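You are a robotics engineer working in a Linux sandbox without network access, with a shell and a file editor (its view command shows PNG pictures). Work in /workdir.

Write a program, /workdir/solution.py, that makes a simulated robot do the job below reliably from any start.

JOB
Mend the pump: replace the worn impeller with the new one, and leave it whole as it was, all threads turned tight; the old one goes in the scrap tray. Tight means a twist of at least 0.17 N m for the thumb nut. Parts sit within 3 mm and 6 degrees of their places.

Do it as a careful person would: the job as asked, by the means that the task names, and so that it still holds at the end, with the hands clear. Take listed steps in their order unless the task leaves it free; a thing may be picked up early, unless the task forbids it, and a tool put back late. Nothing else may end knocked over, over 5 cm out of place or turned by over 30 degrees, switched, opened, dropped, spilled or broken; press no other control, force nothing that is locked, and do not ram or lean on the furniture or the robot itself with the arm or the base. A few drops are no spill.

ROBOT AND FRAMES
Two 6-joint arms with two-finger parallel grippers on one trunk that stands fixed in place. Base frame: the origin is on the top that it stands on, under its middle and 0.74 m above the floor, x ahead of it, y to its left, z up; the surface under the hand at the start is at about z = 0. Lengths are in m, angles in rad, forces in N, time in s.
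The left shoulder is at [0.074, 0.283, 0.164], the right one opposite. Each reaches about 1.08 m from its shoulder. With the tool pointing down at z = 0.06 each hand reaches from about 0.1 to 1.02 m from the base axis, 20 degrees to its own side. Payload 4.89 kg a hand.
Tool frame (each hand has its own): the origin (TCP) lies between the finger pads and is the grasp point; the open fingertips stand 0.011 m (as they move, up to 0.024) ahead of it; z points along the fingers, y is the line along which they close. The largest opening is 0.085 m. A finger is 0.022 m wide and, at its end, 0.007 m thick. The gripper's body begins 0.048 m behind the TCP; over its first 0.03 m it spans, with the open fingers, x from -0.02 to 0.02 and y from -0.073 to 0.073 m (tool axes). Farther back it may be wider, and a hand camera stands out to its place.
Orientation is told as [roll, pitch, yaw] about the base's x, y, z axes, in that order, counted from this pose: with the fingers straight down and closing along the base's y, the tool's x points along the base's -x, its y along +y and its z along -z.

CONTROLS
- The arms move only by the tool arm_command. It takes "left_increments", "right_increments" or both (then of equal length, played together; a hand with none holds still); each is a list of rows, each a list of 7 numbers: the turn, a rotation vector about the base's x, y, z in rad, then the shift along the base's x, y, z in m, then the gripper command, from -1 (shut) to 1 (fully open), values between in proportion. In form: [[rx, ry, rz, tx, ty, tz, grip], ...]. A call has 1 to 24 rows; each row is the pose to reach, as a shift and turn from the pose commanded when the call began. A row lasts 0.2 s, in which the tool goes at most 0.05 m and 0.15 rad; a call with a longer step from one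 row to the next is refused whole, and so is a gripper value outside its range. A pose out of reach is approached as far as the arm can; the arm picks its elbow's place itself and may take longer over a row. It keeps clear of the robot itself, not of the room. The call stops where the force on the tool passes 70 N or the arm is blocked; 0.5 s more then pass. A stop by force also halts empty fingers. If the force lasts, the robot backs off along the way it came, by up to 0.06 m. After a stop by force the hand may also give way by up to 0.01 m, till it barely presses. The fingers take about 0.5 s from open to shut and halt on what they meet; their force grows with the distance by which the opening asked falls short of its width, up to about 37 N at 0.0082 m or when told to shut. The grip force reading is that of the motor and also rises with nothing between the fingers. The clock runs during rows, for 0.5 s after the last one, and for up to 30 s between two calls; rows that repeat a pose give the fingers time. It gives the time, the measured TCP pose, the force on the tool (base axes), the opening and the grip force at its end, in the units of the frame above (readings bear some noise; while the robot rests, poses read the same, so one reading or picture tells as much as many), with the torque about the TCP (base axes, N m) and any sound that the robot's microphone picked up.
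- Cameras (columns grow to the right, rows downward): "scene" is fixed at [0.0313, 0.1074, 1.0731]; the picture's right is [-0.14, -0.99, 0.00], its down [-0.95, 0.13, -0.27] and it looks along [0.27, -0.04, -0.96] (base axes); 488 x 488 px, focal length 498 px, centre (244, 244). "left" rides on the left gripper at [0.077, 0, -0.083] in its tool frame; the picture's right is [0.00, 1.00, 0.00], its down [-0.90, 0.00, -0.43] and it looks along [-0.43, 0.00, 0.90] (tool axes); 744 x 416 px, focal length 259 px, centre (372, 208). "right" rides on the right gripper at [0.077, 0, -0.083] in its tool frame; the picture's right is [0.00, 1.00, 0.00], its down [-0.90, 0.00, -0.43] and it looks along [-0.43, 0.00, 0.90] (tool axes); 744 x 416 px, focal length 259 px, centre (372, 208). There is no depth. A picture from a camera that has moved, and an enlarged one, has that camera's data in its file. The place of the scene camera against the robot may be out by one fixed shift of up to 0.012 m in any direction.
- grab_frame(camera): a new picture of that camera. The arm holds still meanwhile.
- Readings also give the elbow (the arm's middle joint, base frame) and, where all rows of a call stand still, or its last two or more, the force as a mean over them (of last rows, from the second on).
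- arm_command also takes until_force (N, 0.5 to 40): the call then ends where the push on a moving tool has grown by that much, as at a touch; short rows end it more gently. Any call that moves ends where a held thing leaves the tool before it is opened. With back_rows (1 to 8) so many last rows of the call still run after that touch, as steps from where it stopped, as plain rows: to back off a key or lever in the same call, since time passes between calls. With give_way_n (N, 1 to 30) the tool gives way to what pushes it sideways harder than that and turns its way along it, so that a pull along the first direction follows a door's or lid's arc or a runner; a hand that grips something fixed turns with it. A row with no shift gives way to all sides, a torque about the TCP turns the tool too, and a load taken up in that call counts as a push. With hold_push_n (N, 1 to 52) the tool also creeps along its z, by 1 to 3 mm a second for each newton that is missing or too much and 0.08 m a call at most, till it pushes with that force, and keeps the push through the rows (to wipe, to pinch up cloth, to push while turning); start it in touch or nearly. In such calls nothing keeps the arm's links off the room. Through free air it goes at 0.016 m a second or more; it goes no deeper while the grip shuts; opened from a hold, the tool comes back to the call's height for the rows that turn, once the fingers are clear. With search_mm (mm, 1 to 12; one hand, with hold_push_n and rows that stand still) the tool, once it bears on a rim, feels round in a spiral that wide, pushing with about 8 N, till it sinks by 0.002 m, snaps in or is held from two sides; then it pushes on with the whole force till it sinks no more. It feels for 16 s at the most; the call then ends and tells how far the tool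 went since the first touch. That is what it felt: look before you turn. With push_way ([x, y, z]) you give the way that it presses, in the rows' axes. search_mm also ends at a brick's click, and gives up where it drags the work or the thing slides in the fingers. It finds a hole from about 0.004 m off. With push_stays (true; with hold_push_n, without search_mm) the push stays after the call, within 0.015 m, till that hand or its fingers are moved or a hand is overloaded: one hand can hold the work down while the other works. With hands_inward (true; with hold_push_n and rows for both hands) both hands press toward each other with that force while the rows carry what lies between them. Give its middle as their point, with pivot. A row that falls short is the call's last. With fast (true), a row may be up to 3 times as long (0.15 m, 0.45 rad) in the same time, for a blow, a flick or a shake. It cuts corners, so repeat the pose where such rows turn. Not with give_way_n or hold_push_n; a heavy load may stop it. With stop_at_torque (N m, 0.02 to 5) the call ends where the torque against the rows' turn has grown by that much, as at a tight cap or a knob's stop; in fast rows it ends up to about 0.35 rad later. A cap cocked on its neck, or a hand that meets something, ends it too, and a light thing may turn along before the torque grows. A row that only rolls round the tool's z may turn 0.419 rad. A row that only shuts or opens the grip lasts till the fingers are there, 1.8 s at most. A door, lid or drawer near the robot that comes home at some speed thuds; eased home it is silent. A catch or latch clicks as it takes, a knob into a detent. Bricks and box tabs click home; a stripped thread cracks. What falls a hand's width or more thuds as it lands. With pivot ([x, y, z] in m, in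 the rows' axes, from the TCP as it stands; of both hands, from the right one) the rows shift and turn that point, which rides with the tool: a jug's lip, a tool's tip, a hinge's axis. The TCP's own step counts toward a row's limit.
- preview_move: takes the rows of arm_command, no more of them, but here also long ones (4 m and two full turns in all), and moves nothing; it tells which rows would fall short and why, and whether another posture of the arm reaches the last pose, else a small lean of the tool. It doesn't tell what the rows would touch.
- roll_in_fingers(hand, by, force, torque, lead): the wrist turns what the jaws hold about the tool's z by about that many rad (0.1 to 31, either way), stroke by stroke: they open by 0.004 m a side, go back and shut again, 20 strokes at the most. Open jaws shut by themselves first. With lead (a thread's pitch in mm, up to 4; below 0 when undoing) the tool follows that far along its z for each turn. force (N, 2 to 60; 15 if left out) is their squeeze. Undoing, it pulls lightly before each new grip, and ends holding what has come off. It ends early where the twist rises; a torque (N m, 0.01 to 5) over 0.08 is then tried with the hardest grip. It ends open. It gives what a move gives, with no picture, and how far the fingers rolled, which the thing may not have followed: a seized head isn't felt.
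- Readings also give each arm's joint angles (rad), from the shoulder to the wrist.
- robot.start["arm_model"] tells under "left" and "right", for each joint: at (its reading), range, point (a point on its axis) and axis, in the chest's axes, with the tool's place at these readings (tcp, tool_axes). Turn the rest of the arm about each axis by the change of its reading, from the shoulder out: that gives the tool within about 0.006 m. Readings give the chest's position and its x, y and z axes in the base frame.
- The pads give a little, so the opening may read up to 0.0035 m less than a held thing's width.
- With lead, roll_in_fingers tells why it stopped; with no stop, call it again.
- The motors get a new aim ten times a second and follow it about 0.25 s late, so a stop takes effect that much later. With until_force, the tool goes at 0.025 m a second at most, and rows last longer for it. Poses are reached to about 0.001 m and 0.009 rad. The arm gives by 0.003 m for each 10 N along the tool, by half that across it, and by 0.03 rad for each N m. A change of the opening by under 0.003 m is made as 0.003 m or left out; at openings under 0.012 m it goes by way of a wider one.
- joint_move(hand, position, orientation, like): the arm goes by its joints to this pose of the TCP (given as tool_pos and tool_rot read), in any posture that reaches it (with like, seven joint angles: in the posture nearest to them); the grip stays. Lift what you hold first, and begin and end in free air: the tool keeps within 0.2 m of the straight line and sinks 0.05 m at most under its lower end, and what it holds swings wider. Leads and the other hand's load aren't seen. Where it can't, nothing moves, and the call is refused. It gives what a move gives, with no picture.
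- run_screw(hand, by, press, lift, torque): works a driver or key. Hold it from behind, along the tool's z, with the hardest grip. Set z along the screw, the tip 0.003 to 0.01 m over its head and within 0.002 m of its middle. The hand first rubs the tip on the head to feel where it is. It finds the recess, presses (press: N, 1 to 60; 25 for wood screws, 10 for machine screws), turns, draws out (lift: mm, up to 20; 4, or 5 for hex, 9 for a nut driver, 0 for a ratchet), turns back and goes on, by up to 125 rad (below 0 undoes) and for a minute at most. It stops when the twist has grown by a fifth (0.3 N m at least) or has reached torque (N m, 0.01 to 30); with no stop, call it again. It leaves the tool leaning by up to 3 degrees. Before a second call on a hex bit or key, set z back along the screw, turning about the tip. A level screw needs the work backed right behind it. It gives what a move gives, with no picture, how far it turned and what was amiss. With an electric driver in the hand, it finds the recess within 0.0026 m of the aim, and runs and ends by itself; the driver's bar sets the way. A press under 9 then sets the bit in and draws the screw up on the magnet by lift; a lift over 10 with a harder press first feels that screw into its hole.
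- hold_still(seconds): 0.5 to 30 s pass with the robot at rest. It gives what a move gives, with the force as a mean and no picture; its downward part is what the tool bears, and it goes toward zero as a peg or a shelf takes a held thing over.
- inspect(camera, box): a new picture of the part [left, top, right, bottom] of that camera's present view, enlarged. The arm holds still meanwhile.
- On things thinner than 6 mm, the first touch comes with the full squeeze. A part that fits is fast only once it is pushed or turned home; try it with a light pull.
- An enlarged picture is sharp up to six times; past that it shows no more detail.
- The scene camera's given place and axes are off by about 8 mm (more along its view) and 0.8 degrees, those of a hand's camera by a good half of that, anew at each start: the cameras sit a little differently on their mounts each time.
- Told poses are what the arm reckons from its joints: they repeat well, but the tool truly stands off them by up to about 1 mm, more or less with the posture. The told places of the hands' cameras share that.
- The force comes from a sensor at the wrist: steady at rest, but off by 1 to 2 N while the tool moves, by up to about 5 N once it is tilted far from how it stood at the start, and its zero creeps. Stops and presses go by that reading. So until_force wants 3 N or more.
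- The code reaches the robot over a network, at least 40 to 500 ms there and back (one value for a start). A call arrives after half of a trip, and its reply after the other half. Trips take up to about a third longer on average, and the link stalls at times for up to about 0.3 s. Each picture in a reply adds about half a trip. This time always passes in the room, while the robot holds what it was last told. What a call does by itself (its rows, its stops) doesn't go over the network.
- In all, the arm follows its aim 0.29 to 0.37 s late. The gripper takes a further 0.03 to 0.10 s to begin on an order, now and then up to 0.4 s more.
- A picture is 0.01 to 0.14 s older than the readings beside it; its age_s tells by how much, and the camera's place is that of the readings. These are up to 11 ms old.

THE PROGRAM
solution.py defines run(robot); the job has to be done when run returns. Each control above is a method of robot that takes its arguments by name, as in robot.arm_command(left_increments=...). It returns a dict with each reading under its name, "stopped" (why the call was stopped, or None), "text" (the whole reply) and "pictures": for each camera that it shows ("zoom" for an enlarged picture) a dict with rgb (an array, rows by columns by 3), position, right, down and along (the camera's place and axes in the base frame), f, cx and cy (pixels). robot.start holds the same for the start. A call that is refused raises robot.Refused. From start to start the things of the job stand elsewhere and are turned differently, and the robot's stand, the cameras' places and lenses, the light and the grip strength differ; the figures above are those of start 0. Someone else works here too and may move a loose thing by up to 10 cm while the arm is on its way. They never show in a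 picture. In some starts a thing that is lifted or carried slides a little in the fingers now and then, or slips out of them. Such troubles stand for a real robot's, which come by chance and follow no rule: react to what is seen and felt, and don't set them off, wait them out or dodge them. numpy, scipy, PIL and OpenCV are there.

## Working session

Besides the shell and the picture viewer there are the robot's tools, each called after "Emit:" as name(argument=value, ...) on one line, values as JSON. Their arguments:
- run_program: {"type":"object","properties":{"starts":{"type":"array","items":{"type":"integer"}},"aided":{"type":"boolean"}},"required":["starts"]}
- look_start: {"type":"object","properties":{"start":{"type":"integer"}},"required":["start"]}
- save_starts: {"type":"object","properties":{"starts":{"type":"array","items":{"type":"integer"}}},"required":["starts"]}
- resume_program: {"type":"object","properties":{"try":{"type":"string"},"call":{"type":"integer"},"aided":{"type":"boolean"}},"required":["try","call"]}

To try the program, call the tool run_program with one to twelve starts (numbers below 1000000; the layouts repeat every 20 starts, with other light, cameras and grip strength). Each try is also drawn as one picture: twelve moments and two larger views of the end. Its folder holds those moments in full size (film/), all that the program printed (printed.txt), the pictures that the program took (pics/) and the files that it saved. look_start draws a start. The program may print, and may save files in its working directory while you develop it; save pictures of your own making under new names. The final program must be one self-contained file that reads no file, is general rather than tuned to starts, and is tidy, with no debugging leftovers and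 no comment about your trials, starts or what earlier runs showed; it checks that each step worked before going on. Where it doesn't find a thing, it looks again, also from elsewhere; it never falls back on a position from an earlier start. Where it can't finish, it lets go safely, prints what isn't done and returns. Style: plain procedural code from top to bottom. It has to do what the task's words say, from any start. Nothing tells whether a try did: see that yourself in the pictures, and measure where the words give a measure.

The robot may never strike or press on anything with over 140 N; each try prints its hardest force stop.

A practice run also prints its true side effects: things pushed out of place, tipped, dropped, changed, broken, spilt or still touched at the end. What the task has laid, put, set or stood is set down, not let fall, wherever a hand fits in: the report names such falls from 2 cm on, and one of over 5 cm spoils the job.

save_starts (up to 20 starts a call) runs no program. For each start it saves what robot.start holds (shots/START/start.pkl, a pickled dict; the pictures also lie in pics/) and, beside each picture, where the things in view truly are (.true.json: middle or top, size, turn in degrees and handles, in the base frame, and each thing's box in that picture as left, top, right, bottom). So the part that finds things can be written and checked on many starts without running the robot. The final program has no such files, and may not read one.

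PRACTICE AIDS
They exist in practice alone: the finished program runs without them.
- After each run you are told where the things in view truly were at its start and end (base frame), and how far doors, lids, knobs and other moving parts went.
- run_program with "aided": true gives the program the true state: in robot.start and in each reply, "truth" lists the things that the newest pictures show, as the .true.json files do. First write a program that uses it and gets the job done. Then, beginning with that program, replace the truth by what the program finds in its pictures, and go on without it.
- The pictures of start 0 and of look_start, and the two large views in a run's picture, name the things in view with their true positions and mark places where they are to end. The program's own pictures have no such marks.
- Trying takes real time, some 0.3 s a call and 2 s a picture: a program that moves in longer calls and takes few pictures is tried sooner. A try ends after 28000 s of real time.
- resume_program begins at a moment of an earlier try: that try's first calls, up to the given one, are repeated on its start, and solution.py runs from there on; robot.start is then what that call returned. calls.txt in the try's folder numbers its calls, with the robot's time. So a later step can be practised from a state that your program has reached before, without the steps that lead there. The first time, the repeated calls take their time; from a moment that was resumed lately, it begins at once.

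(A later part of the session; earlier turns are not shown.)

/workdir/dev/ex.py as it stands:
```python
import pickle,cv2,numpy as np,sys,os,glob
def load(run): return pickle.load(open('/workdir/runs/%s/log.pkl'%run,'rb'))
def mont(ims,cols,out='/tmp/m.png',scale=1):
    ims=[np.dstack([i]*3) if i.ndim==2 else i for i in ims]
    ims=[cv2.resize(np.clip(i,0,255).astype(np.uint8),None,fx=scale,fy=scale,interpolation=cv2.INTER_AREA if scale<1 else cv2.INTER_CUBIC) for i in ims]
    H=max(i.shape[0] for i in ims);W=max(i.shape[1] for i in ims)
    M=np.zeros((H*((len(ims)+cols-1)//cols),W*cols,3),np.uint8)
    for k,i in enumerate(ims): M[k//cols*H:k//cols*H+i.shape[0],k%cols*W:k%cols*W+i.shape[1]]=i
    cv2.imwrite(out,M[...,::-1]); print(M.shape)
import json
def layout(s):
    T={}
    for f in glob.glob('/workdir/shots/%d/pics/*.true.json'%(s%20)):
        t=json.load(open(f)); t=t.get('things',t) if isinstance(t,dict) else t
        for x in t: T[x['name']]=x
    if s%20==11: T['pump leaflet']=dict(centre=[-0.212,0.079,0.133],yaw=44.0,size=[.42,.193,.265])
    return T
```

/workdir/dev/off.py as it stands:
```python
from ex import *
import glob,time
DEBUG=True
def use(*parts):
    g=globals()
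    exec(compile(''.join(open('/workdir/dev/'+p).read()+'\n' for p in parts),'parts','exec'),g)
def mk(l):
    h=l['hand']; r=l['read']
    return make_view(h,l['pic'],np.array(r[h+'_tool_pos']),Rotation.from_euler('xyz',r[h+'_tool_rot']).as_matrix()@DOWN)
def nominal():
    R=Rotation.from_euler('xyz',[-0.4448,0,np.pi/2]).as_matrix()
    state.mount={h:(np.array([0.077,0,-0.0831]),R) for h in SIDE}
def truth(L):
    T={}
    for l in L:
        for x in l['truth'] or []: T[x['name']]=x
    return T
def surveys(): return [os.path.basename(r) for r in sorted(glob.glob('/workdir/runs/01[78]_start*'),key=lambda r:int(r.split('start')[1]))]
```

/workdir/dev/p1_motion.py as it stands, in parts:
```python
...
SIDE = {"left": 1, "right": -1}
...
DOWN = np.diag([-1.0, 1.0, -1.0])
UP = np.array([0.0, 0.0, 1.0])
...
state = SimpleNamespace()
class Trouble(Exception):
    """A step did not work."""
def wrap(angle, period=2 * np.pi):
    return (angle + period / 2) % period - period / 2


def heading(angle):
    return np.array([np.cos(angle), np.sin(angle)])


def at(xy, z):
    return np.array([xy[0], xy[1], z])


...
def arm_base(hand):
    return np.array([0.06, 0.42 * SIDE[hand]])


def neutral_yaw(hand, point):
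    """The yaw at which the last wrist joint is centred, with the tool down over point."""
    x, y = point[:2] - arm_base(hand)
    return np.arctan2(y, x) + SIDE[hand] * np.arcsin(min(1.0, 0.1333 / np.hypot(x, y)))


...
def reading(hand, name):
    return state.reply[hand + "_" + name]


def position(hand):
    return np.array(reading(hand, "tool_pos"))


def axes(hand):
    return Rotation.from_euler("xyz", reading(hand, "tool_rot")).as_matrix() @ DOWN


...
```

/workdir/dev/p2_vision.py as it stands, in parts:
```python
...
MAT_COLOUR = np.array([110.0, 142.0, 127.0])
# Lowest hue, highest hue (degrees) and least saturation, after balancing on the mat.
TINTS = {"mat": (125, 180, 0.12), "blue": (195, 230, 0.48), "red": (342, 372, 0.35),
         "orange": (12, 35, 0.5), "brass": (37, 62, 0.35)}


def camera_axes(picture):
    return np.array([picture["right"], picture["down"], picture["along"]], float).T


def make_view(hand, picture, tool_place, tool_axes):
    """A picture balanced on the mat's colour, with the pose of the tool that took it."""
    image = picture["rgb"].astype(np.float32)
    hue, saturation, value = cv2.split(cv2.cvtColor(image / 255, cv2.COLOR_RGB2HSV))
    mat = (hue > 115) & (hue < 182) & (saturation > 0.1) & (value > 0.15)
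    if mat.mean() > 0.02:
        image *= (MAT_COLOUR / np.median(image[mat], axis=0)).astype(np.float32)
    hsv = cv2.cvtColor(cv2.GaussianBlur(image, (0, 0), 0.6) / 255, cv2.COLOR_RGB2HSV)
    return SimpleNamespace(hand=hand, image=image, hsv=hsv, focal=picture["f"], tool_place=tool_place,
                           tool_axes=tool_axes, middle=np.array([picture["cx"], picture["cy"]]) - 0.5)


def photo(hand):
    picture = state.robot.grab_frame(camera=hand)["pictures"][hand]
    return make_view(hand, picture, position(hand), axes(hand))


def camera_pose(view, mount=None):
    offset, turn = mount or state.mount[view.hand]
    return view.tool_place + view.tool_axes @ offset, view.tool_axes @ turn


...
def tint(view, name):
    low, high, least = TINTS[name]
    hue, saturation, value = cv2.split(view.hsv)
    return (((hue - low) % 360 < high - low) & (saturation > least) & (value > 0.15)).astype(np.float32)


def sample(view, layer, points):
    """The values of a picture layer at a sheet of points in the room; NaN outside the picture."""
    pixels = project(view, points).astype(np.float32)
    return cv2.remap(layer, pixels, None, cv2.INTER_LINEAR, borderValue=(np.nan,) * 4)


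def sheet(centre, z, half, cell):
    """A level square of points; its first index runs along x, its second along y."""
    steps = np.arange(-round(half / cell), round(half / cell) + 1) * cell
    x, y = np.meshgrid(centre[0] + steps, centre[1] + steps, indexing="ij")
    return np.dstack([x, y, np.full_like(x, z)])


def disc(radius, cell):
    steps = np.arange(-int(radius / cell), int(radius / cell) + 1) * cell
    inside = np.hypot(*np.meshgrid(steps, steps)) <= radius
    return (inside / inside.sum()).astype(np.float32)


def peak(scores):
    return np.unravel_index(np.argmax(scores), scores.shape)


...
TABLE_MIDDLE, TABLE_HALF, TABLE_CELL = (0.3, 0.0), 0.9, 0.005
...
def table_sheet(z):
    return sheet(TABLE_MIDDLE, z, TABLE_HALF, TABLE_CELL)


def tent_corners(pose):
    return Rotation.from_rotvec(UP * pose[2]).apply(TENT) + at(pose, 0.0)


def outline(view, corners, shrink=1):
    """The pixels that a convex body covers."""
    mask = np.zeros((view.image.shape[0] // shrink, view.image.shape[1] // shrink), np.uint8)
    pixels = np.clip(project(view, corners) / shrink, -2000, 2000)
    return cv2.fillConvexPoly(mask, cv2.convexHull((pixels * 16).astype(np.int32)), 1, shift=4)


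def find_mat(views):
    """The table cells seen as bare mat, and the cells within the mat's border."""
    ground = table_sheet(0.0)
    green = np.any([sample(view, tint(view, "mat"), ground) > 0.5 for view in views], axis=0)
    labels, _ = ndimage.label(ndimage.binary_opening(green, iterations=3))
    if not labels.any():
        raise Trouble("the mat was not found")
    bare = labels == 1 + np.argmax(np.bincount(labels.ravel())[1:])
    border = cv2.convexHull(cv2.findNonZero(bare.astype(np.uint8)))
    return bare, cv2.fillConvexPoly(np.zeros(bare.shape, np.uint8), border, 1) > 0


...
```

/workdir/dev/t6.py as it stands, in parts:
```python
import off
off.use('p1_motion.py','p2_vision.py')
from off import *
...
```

View /tmp/m.png

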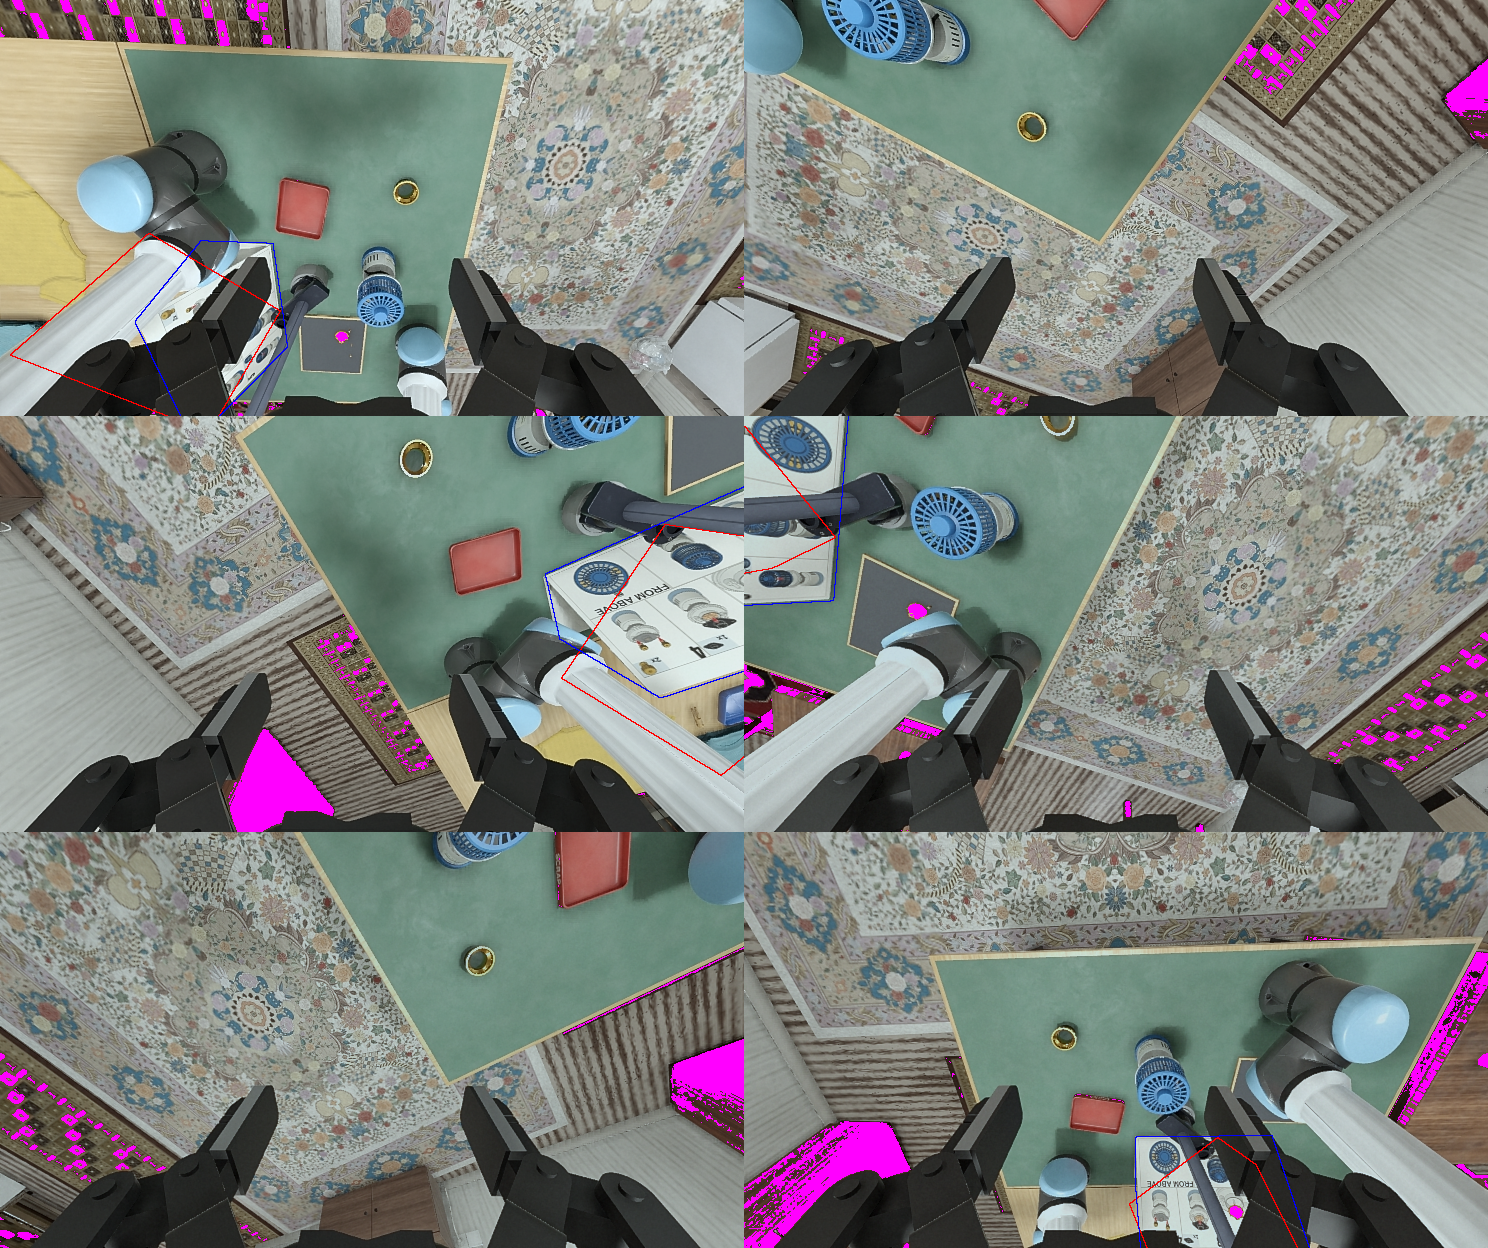

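```bash
cd /workdir/dev; cat >> p1_motion.py <<'E'
def arm_balls(hand, point, turn):
    """Balls (x, y, z, radius) that cover the arm from the shoulder to the gripper's body; None out of reach."""
    wrist = point - 0.242 * turn[:, 2]
    swing = neutral_yaw(hand, wrist)
    ahead, inward = at(heading(swing), 0.0), at(heading(swing - SIDE[hand] * np.pi / 2), 0.0)
    link = np.cross(inward, turn[:, 2]) * SIDE[hand]
    bend = wrist - 0.0997 * link / np.linalg.norm(link)
    shoulder, knuckle = at(arm_base(hand), 0.164), bend - 0.1333 * inward
    span = np.linalg.norm(knuckle - shoulder)
    if span > 0.8:
        return None
    raised = np.arctan2(knuckle[2] - 0.164, (knuckle - shoulder) @ ahead)
    raised += np.arccos(min(1.0, (0.425 ** 2 + span ** 2 - 0.3922 ** 2) / (0.85 * span)))
    elbow = shoulder + 0.425 * (ahead * np.cos(raised) + UP * np.sin(raised))
    links = [(shoulder + 0.137 * inward, elbow + 0.137 * inward, 0.055), (elbow, knuckle, 0.045),
             (knuckle, bend, 0.045), (bend, wrist, 0.045), (wrist, point - 0.09 * turn[:, 2], 0.045)]
    return np.vstack([np.linspace([*start, radius], [*end, radius], 12) for start, end, radius in links])


E
python - <<'E'
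s=open('p2_vision.py').read()
s=s.replace('''def make_view(hand, picture, tool_place, tool_axes):
    """A picture balanced on the mat's colour, with the pose of the tool that took it."""
''','''def make_view(camera, picture):
    """A picture balanced on the mat's colour, with the pose of the tool that took it."""
''')
s=s.replace('''    return SimpleNamespace(hand=hand, image=image, hsv=hsv, focal=picture["f"], tool_place=tool_place,
                           tool_axes=tool_axes, middle=np.array([picture["cx"], picture["cy"]]) - 0.5)


def photo(hand):
    picture = state.robot.grab_frame(camera=hand)["pictures"][hand]
    return make_view(hand, picture, position(hand), axes(hand))


def camera_pose(view, mount=None):
    offset, turn = mount or state.mount[view.hand]
    return view.tool_place + view.tool_axes @ offset, view.tool_axes @ turn
''','''    poses = {hand: (position(hand), axes(hand)) for hand in SIDE}
    return SimpleNamespace(camera=camera, image=image, hsv=hsv, poses=poses, focal=picture["f"],
                           middle=np.array([picture["cx"], picture["cy"]]) - 0.5)


def photo(camera):
    return make_view(camera, state.robot.grab_frame(camera=camera)["pictures"][camera])


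def camera_pose(view, mount=None):
    offset, turn = mount or state.mount[view.camera]
    place, carrier = view.poses.get(view.camera, (np.zeros(3), np.eye(3)))
    return place + carrier @ offset, carrier @ turn
''')
s=s[:s.index('def find_mat(views):')]+'''def hidden_by_robot(view):
    """The pixels that show the arms or the dark fingers."""
    mask = (view.hsv[..., 2] < 0.22).astype(np.uint8)
    place, turn = camera_pose(view)
    for hand, pose in view.poses.items():
        for ball in arm_balls(hand, *pose)[:24 if hand == view.camera else None]:
            if (ball[:3] - place) @ turn[:, 2] > 0.1:
                corners = ball[:3] + 1.15 * ball[3] * np.vstack([np.eye(3), -np.eye(3)])
                mask |= outline(view, corners)
    return mask > 0


def seen_share(views, colour, z, behind=None):
    """For each table cell, the share of the views that show that colour at that height over it."""
    shares = []
    for view in views:
        layer = tint(view, colour)
        layer[view.hidden] = np.nan
        shares.append(sample(view, layer, table_sheet(z)))
    return np.nansum(shares, axis=0) / (np.isfinite(shares).sum(axis=0) + 0.5)


def find_mat(views):
    """The table cells within the mat's border."""
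    labels, _ = ndimage.label(ndimage.binary_opening(seen_share(views, "mat", 0.0) > 0.3, iterations=3))
    if not labels.any():
        raise Trouble("the mat was not found")
    mat = (labels == 1 + np.argmax(np.bincount(labels.ravel())[1:])).astype(np.uint8)
    return cv2.fillConvexPoly(mat, cv2.convexHull(cv2.findNonZero(mat)), 1) > 0


def find_leaflet(views, area):
    """Fit the tent card's outline to the white paper in all views; give its corners."""
    papers = [np.where((view.hsv[..., 1] < 0.13) & (view.hsv[..., 2] > 0.6), 1, -1).astype(np.float32) * ~view.hidden
              for view in views]
    small = [cv2.resize(paper, None, fx=0.25, fy=0.25, interpolation=cv2.INTER_AREA) for paper in papers]

    def misfit(pose):
        corners = tent_corners(pose)
        return -sum(float((outline(view, corners, 4) * paper).sum()) for view, paper in zip(views, small))

    level = table_sheet(0.1)
    votes = np.nansum([sample(view, paper, level) for view, paper in zip(views, papers)], axis=0)
    middle = level[peak(np.where(area, ndimage.gaussian_filter(votes, 0.05 / TABLE_CELL), -np.inf))][:2]
    guesses = [np.array([*middle + offset, yaw]) for offset in sheet((0, 0), 0, 0.12, 0.06)[..., :2].reshape(-1, 2)
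               for yaw in np.arange(0, 6.2, np.pi / 8)]
    fits = [optimize.minimize(misfit, guess, method="Nelder-Mead", options={
        "initial_simplex": guess + np.diag([0.03, 0.03, 0.2, 0])[:, :3], "xatol": 0.002, "fatol": 5})
        for guess in sorted(guesses, key=misfit)[:6]]
    return tent_corners(min(fits, key=lambda fit: fit.fun).x)


def find_patch(views, colour, z, radius):
    """Where on the mat the views agree on a lone patch of that colour at that height, or None."""
    votes = seen_share(views, colour, z).astype(np.float32)
    scores = (ring_mean(votes, 0, radius, TABLE_CELL) - 2 * ring_mean(votes, 1.6 * radius, 2.4 * radius, TABLE_CELL))
    scores *= ndimage.binary_erosion(state.area, iterations=6)
    best = peak(scores)
    if DEBUG: 
        level=table_sheet(z);s2=scores.copy(); s2[np.linalg.norm(level[...,:2]-level[best][:2],axis=2)<radius*2.5]=0; print('   ',colour,round(scores[best],2),round(s2.max(),2),end='')
    return table_sheet(z)[best][:2] if scores[best] > 0.15 else None
'''
s=s.replace(", behind=None","")
s=s.replace('''def disc(radius, cell):
    steps = np.arange(-int(radius / cell), int(radius / cell) + 1) * cell
    inside = np.hypot(*np.meshgrid(steps, steps)) <= radius
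    return (inside / inside.sum()).astype(np.float32)
''','''def ring_mean(values, inner, outer, cell):
    """For each cell, the mean of the values between two radii round it."""
    steps = np.arange(-int(outer / cell) - 1, int(outer / cell) + 2)
    radius = np.hypot(*np.meshgrid(steps, steps))
    ring = np.clip(outer / cell - radius + 0.5, 0, 1) - (np.clip(inner / cell - radius + 0.5, 0, 1) if inner else 0)
    return cv2.filter2D(values, -1, (ring / ring.sum()).astype(np.float32))
''')
open('p2_vision.py','w').write(s)
s=open('off.py').read()
s=s.replace('''    h=l['hand']; r=l['read']
    return make_view(h,l['pic'],np.array(r[h+'_tool_pos']),Rotation.from_euler('xyz',r[h+'_tool_rot']).as_matrix()@DOWN)''','''    state.reply=l['read']
    if l['hand']=='scene': state.mount['scene']=(np.array(l['pic']['position']),camera_axes(l['pic']))
    return make_view(l['hand'],l['pic'])''')
open('off.py','w').write(s)
E
cat > t5.py <<'E'
import off
off.use('p1_motion.py','p2_vision.py')
from off import *
I=[]
for r in surveys()+['013_start11','014_start8','014_start3']:
    L=load(r); T={**layout(int(r.split('start')[1])),**truth(L[:7])}; nominal(); t=time.time()
    V=[mk(l) for l in L if l['tag'] in('survey','scene')]
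    for v in V: v.hidden=hidden_by_robot(v)
    state.area=area=find_mat(V); state.leaflet=find_leaflet(V,area)
    for v in V: v.hidden|=outline(v,state.leaflet)>0
    lf=T['pump leaflet']; c=state.leaflet[[0,1,4,5]].mean(0); d=state.leaflet[0]-state.leaflet[4]
    print(r,'leaf',np.round((c-lf['centre'])[:2]*1000),round(np.degrees(wrap(np.arctan2(d[1],d[0])-np.radians(lf['yaw']-90)))),end='')
    for col,z,rad,n in (('blue',0.188,0.05,'pump strainer'),('red',0.01,0.06,'scrap'),('orange',0.018,0.02,'new impeller')):
        p=find_patch(V,col,z,rad); print('',None if p is None else np.round((p-T[n].get('centre',T[n].get('top'))[:2])*1000),end='')
    print(' %.1fs'%(time.time()-t))
    I.append(((seen_share(V,'mat',0.0)>0.5)*120+area*100).astype(np.uint8)[::-1,::-1])
mont(I,6,scale=0.8)
for l in L[:12]:
    state.reply=l['read']; print([np.round(arm_balls(h,position(h),axes(h))[12,:3]-reading(h,'elbow'),3) for h in SIDE])
E
python t5.py
```

```text
017_start20 leaf [-2.  1.] -1    blue 0.55 0.05 [3. 1.]    red 0.7 0.0 [-2. -8.]    orange 0.75 0.01 [-1.  1.] 1.1s
017_start21 leaf [2. 2.] 0    blue 0.55 0.04 [6. 1.]    red 0.78 0.0 [ 1. -6.]    orange 0.58 0.06 [8. 0.] 1.0s
017_start22 leaf [-1.  3.] -1    blue 0.71 0.03 [ 8. -4.]    red 0.71 0.0 [ 2. -4.]    orange 0.71 0.04 [ 2. -3.] 0.9s
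017_start23 leaf [ 0. -3.] 0    blue 0.36 0.05 [-14.   7.]    red 0.59 0.0 [-3. 10.]    orange 0.65 0.0 [-2.  2.] 0.9s
017_start24 leaf [-1. -1.] 0    blue 0.59 0.03 [ 3. -3.]    red 0.72 0.01 [ 0. -4.]    orange 0.48 0.04 [-1. -7.] 0.9s
017_start25 leaf [-2.  4.] -1    blue 0.4 0.03 [  1. -11.]    red 0.78 0.0 [4. 0.]    orange 0.54 0.03 [2. 1.] 0.9s
017_start26 leaf [-4.  2.] 0    blue 0.27 0.03 [  4. -20.]    red 0.65 0.0 [1. 4.]    orange 0.61 0.02 [-0.  2.] 0.9s
017_start27 leaf [-3.  0.] 0    blue 0.6 0.02 [8. 3.]    red 0.68 0.0 [-1. -4.]    orange 0.52 0.01 [0. 3.] 0.9sTraceback (most recent call last):
  File "/workdir/dev/t5.py", line 11, in <module>
    lf=T['pump leaflet']; c=state.leaflet[[0,1,4,5]].mean(0); d=state.leaflet[0]-state.leaflet[4]
       ~^^^^^^^^^^^^^^^^
KeyError: 'pump leaflet'
```

View /tmp/m.png

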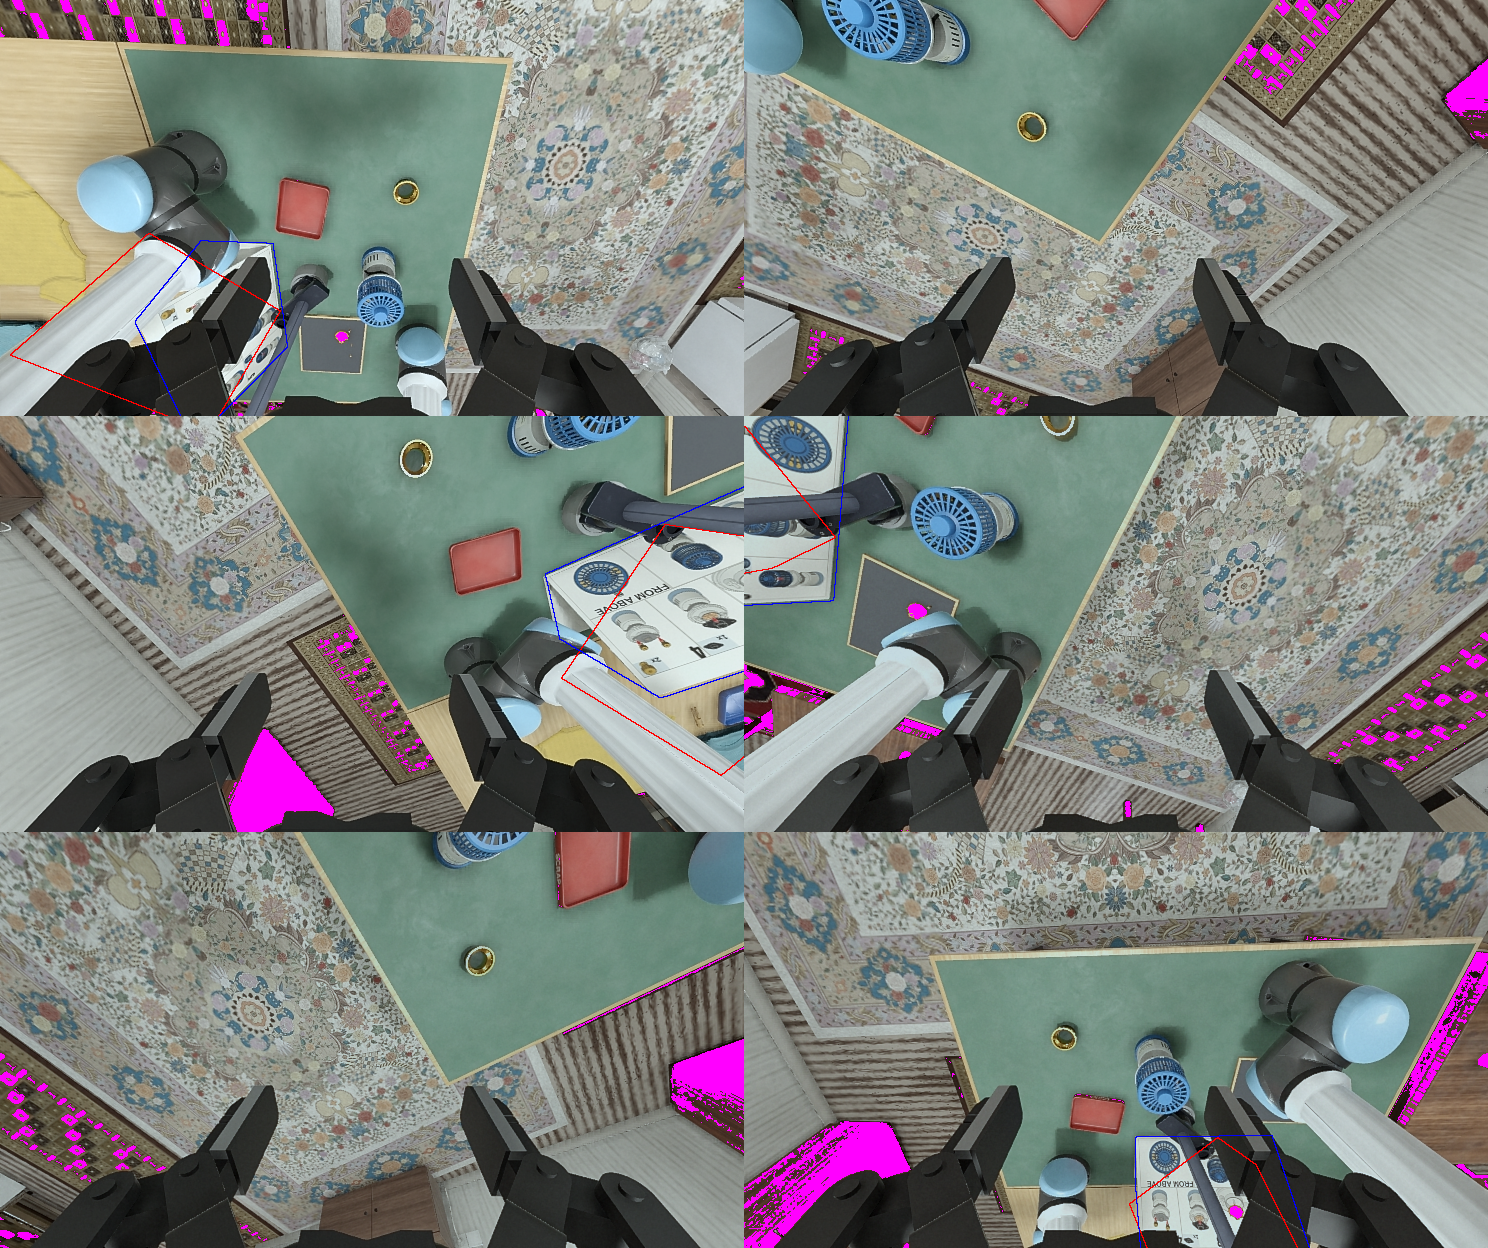

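```bash
cd /workdir/dev; sed -i "s/truth(L\[:7\])/truth(L[:11])/; s/    lf=T\['pump leaflet'\]/    if 'pump leaflet' not in T: T['pump leaflet']=dict(centre=[.277,.01,.133],yaw=93)\n    lf=T['pump leaflet']/" t5.py
python - <<'E'
s=open('t5.py').read()
s=s.replace("    for v in V: v.hidden|=outline(v,state.leaflet)>0\n","")
s=s.replace("        p=find_patch","        if col=='red':\n            for v in V: v.hidden|=outline(v,state.leaflet)>0\n        p=find_patch")
open('t5.py','w').write(s)
E
python t5.py
```

```text
017_start20 leaf [-2.  1.] -1    blue 0.55 0.05 [3. 1.]    red 0.7 0.0 [-2. -8.]    orange 0.75 0.01 [-1.  1.] 1.2s
017_start21 leaf [2. 2.] 0    blue 0.55 0.04 [6. 1.]    red 0.78 0.0 [ 1. -6.]    orange 0.58 0.06 [8. 0.] 0.8s
017_start22 leaf [-1.  3.] -1    blue 0.71 0.03 [ 8. -4.]    red 0.71 0.0 [ 2. -4.]    orange 0.71 0.04 [ 2. -3.] 0.7s
017_start23 leaf [ 0. -3.] -1    blue 0.36 0.05 [-14.   7.]    red 0.59 0.0 [-3. 10.]    orange 0.65 0.0 [-2.  2.] 0.7s
017_start24 leaf [-1. -1.] 0    blue 0.59 0.03 [ 3. -3.]    red 0.72 0.01 [ 0. -4.]    orange 0.48 0.04 [-1. -7.] 0.7s
017_start25 leaf [-1.  4.] -1    blue 0.38 0.03 [  1. -16.]    red 0.78 0.0 [4. 0.]    orange 0.54 0.03 [2. 1.] 0.7s
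017_start26 leaf [-4.  2.] 0    blue 0.27 0.03 [ -6. -15.]    red 0.65 0.0 [1. 4.]    orange 0.61 0.02 [-0.  2.] 0.7s
017_start27 leaf [-3.  0.] 0    blue 0.6 0.03 [8. 3.]    red 0.68 0.0 [-1. -4.]    orange 0.52 0.01 [0. 3.] 0.7s
017_start28 leaf [-1.  5.] 2    blue 0.58 0.06 [-11.   7.]    red 0.62 0.0 [-4.  8.]    orange 0.45 0.01 [2. 0.] 0.7s
017_start29 leaf [3. 0.] 0    blue 0.45 0.05 [-8.  6.]    red 0.63 0.01 [ 5. 10.]    orange 0.66 0.0 [ 2. -2.] 1.0s
018_start30 leaf [-5.  4.] -1    blue 0.59 0.03 [1. 2.]    red 0.74 0.0 [-3. -4.]    orange 0.77 0.0 [-4.  5.] 1.0s
018_start31 leaf [-73.  51.] -174    blue 0.56 0.07 [ 9. -1.]    red 0.86 0.1 [4. 5.]    orange 0.52 0.02 [4. 2.] 1.0s
018_start32 leaf [-2.  1.] -1    blue 0.57 0.02 [14. -7.]    red 0.76 0.0 [-0. -8.]    orange 0.5 0.07 [1. 3.] 1.0s
018_start33 leaf [3. 4.] -1    blue 0.48 0.04 [ 2. -5.]    red 0.88 0.0 [ 3. -5.]    orange 0.72 0.0 [4. 0.] 1.0s
018_start34 leaf [-2.  3.] -1    blue 0.47 0.03 [ 5. -1.]    red 0.79 0.0 [-1. -2.]    orange 0.68 0.02 [ 7. -2.] 1.0s
018_start35 leaf [-5. -1.] 0    blue 0.51 0.04 [ 7. -4.]    red 0.75 0.0 [3. 4.]    orange 0.52 0.03 [ 5. -9.] 1.0s
018_start36 leaf [-2. -0.] 0    blue 0.35 0.03 [-2. -9.]    red 0.72 0.0 [ -2. -15.]    orange 0.75 0.01 [2. 0.] 1.0s
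018_start37 leaf [-2.  1.] 1    blue 0.7 0.04 [3. 0.]    red 0.82 0.0 [ 6. -1.]    orange 0.68 0.03 [-3. -4.] 1.0s
018_start38 leaf [-3.  1.] 0    blue 0.69 0.03 [ 3. -4.]    red 0.83 0.01 [ 2. -6.]    orange 0.67 0.01 [ 1. -8.] 1.0s
018_start39 leaf [-1.  4.] -1    blue 0.3 0.03 [  3. -15.]    red 0.81 0.0 [1. 3.]    orange 0.37 0.01 [ 0. -1.] 0.9s
013_start11 leaf [-24.  -2.] -3    blue 0.54 0.08 [9. 4.]    red 0.78 0.0 [-1.  0.]    orange 0.45 0.01 [ 4. -3.] 0.7s
014_start8 leaf [1. 2.] 1    blue 0.47 0.04 [-16.  -3.]    red 0.52 0.01 [1. 3.]    orange 0.43 0.01 [ 2. -5.] 0.7s
014_start3 leaf [ 0. -6.] -1    blue 0.35 0.05 [-9.  7.]    red 0.54 0.0 [-3. 10.]    orange 0.58 0.0 [-2.  2.] 1.0s
(1156, 1734, 3)
[array([ 0.002,  0.006, -0.   ]), array([-0.003, -0.006, -0.   ])]
[array([ 0.001,  0.006, -0.   ]), array([-0.003, -0.006, -0.   ])]
[array([0.002, 0.007, 0.   ]), array([-0.003, -0.006, -0.   ])]
[array([-0.004,  0.007,  0.   ]), array([ 0.001, -0.006,  0.   ])]
[array([-0.004,  0.007,  0.   ]), array([ 0.002, -0.007,  0.   ])]
[array([-0.004,  0.007,  0.   ]), array([ 0.002, -0.007,  0.   ])]
[array([-0.004,  0.006,  0.   ]), array([-0.004, -0.006,  0.   ])]
[array([0.004, 0.005, 0.   ]), array([-0.003, -0.006, -0.   ])]
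[array([ 0.004,  0.006, -0.   ]), array([-0.003, -0.006, -0.   ])]
[array([ 0.004,  0.006, -0.   ]), array([-0.003, -0.006, -0.   ])]
[array([0.004, 0.005, 0.   ]), array([-0.003, -0.006, -0.   ])]
[array([ 0.004,  0.005, -0.   ]), array([ 0.   , -0.007, -0.   ])]
```

View /tmp/m.png

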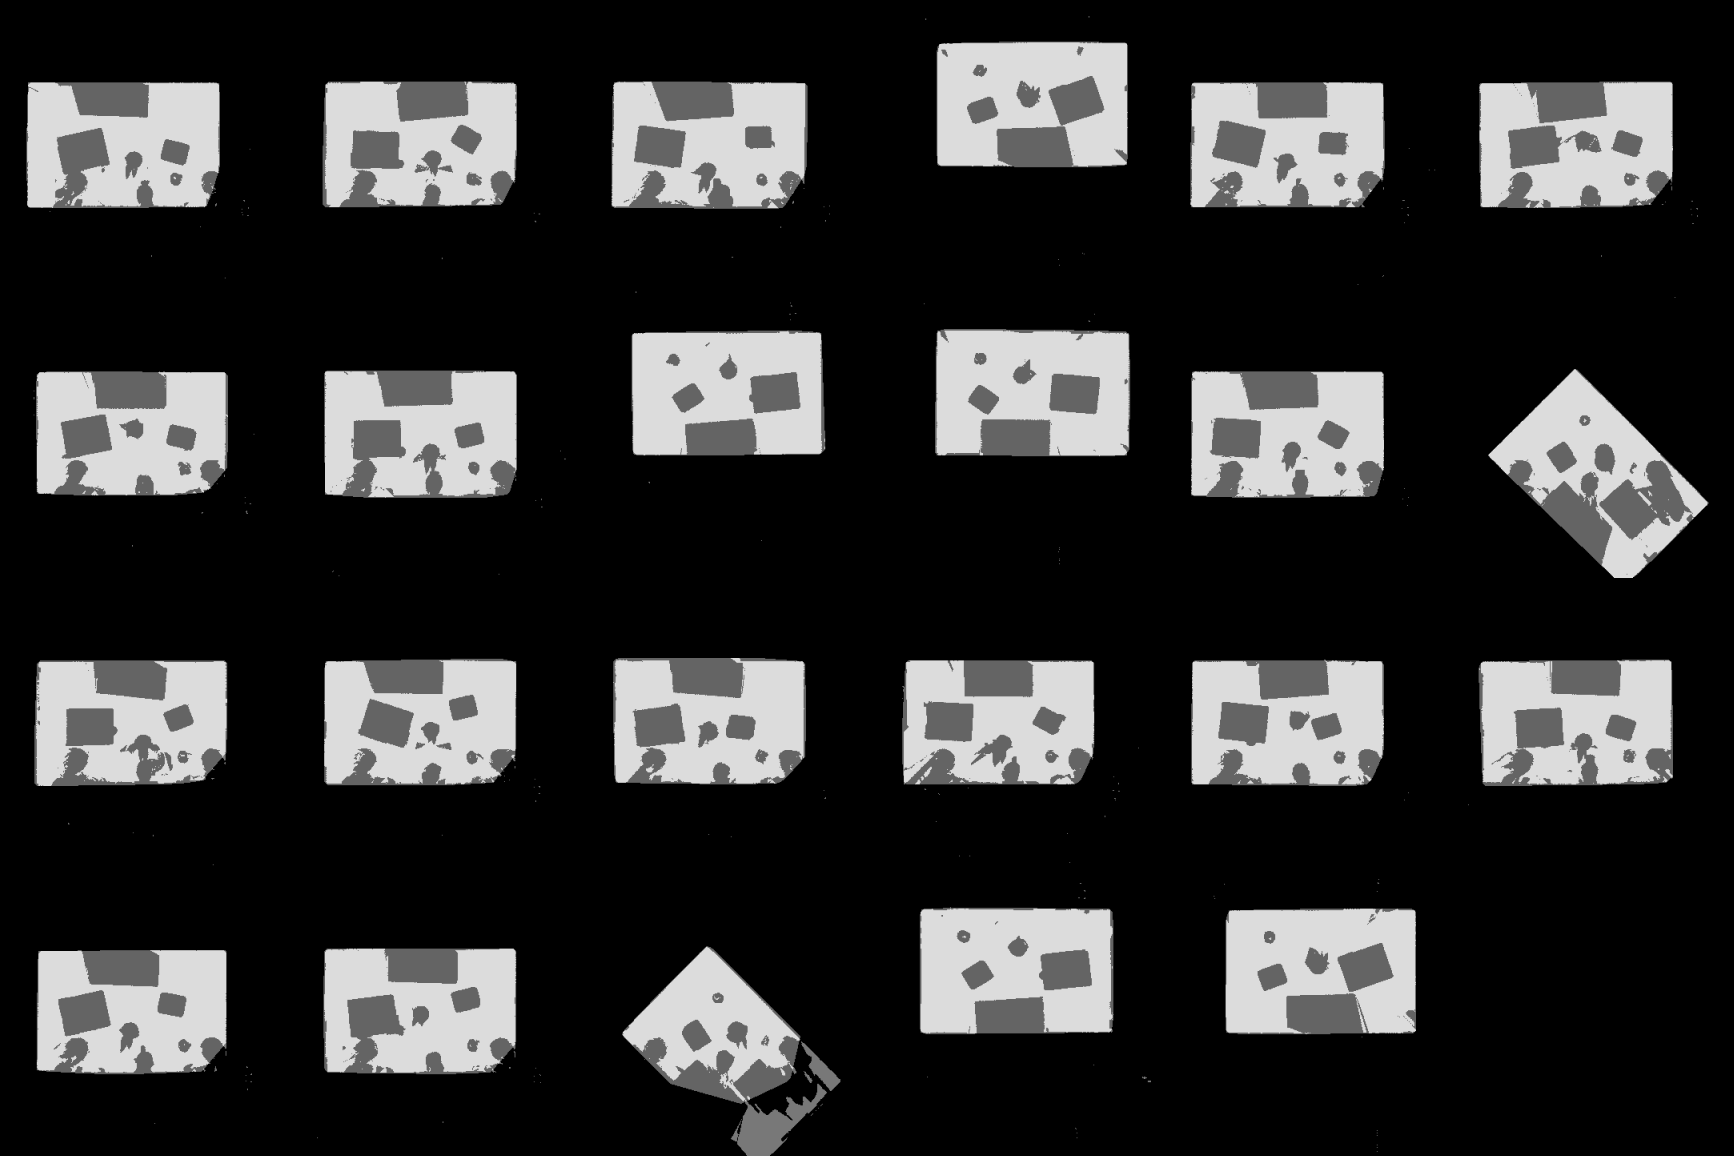

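```bash
cd /workdir/dev; python - <<'E'
s=open('p2_vision.py').read()
s=s.replace('''    if not labels.any():
        raise Trouble("the mat was not found")
    mat = (labels == 1 + np.argmax(np.bincount(labels.ravel())[1:])).astype(np.uint8)
''','''    mat = ((labels > 0) & (np.bincount(labels.ravel())[labels] * TABLE_CELL ** 2 > 0.04)).astype(np.uint8)
    if not mat.any():
        raise Trouble("the mat was not found")
''')
s=s.replace('''    papers = [np.where((view.hsv[..., 1] < 0.13) & (view.hsv[..., 2] > 0.6), 1, -1).astype(np.float32) * ~view.hidden
              for view in views]
''','''    papers = [(1.5 * tint(view, "white") - 1.5 * tint(view, "mat") - 0.5) * ~view.hidden for view in views]
''')
s=s.replace('''# Lowest hue, highest hue (degrees) and least saturation, after balancing on the mat.
TINTS = {"mat": (125, 180, 0.12), "blue": (195, 230, 0.48), "red": (342, 372, 0.35),
         "orange": (12, 35, 0.5), "brass": (37, 62, 0.35)}
''','''# Ranges of hue (degrees), saturation and value, after balancing on the mat.
TINTS = {"mat": ((125, 180), (0.12, 0.6), (0.15, 9)), "white": ((0, 360), (-1, 0.13), (0.6, 9)),
         "blue": ((195, 230), (0.48, 2), (0.15, 9)), "red": ((342, 372), (0.35, 2), (0.15, 9)),
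         "orange": ((12, 35), (0.5, 2), (0.15, 9)), "brass": ((37, 62), (0.3, 2), (0.25, 9))}
''')
s=s.replace('''    low, high, least = TINTS[name]
    hue, saturation, value = cv2.split(view.hsv)
    return (((hue - low) % 360 < high - low) & (saturation > least) & (value > 0.15)).astype(np.float32)
''','''    low, high = np.array(TINTS[name]).T
    return np.all((view.hsv - low) % 360 < high - low, axis=2).astype(np.float32)
''')
open('p2_vision.py','w').write(s)
E
python t5.py | cut -c1-150 | head -23
cat > t7.py <<'E'
import off
off.use('p1_motion.py','p2_vision.py')
from off import *
nominal()
I=[]
def rect(v,c,z,half,n=300): return np.nan_to_num(sample(v,v.image,sheet(c,z,half,2*half/n)))
for r in ['014_start3','014_start4','014_start8','014_start9','014_start12','014_start16']:
    L=load(r)
    for l in [l for l in L if l['tag']=='cal'][::2]:
        v=mk(l)
        for x in [x for x in l['truth'] if x['name']=='thumb nut']: I.append(rect(v,x['centre'],0.18,0.02,160))
mont(I,8)
E
python t7.py
```

```text
017_start20 leaf [1. 4.] -1    blue 0.55 0.05 [3. 1.]    red 0.7 0.0 [-2. -8.]    orange 0.75 0.01 [-1.  1.] 2.1s
017_start21 leaf [6. 3.] -1    blue 0.55 0.04 [6. 1.]    red 0.78 0.0 [ 1. -6.]    orange 0.58 0.06 [8. 0.] 1.8s
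017_start22 leaf [4. 4.] -1    blue 0.71 0.03 [ 8. -4.]    red 0.71 0.0 [ 2. -4.]    orange 0.71 0.04 [ 2. -3.] 1.8s
017_start23 leaf [-5. -2.] -2    blue 0.36 0.05 [-14.   7.]    red 0.59 0.0 [-3. 10.]    orange 0.65 0.0 [-2.  2.] 1.8s
017_start24 leaf [ 3. -1.] 0    blue 0.59 0.03 [ 3. -3.]    red 0.72 0.01 [ 0. -4.]    orange 0.48 0.04 [-1. -7.] 1.8s
017_start25 leaf [3. 1.] -1    blue 0.38 0.03 [  1. -16.]    red 0.78 0.0 [4. 0.]    orange 0.54 0.03 [2. 1.] 1.8s
017_start26 leaf [4. 0.] 0    blue 0.27 0.03 [ -6. -15.]    red 0.65 0.0 [1. 4.]    orange 0.61 0.02 [-0.  2.] 1.9s
017_start27 leaf [3. 2.] 0    blue 0.6 0.03 [8. 3.]    red 0.68 0.0 [-1. -4.]    orange 0.52 0.01 [0. 3.] 1.7s
017_start28 leaf [-6.  4.] 2    blue 0.58 0.06 [-11.   7.]    red 0.62 0.0 [-4.  8.]    orange 0.45 0.01 [2. 0.] 1.5s
017_start29 leaf [1. 0.] -1    blue 0.45 0.05 [-8.  6.]    red 0.63 0.01 [ 5. 10.]    orange 0.66 0.0 [ 2. -2.] 1.4s
018_start30 leaf [0. 3.] 0    blue 0.59 0.03 [1. 2.]    red 0.74 0.0 [-3. -4.]    orange 0.77 0.0 [-4.  5.] 1.4s
018_start31 leaf [-13.   3.] -1    blue 0.56 0.07 [ 9. -1.]    red 0.86 0.1 [4. 5.]    orange 0.52 0.02 [4. 2.] 1.4s
018_start32 leaf [7. 6.] -2    blue 0.57 0.02 [14. -7.]    red 0.76 0.0 [-0. -8.]    orange 0.5 0.07 [1. 3.] 1.4s
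018_start33 leaf [8. 7.] -2    blue 0.48 0.04 [ 2. -5.]    red 0.88 0.0 [ 3. -5.]    orange 0.72 0.0 [4. 0.] 1.3s
018_start34 leaf [10.  0.] 1    blue 0.47 0.03 [ 5. -1.]    red 0.79 0.0 [-1. -2.]    orange 0.68 0.02 [ 7. -2.] 1.4s
018_start35 leaf [1. 2.] -1    blue 0.51 0.04 [ 7. -4.]    red 0.75 0.0 [3. 4.]    orange 0.52 0.03 [ 5. -9.] 1.4s
018_start36 leaf [1. 1.] 0    blue 0.35 0.03 [-2. -9.]    red 0.72 0.0 [ -2. -15.]    orange 0.75 0.01 [2. 0.] 1.7s
018_start37 leaf [5. 1.] 0    blue 0.7 0.04 [3. 0.]    red 0.82 0.0 [ 6. -1.]    orange 0.68 0.03 [-3. -4.] 1.4s
018_start38 leaf [3. 2.] -1    blue 0.69 0.03 [ 3. -4.]    red 0.83 0.01 [ 2. -6.]    orange 0.67 0.01 [ 1. -8.] 1.4s
018_start39 leaf [6. 2.] 0    blue 0.3 0.03 [  3. -15.]    red 0.81 0.0 [1. 3.]    orange 0.37 0.01 [ 0. -1.] 1.4s
013_start11 leaf [-24.  -2.] -2    blue 0.54 0.08 [9. 4.]    red 0.78 0.02 [-1.  0.]    orange 0.45 0.01 [ 4. -3.] 1.4s
014_start8 leaf [-1. -3.] 1    blue 0.47 0.04 [-16.  -3.]    red 0.52 0.01 [1. 3.]    orange 0.43 0.01 [ 2. -5.] 1.5s
014_start3 leaf [-4. -7.] -1    blue 0.35 0.05 [-9.  7.]    red 0.54 0.0 [-3. 10.]    orange 0.58 0.0 [-2.  2.] 1.6s
(966, 1288, 3)
```

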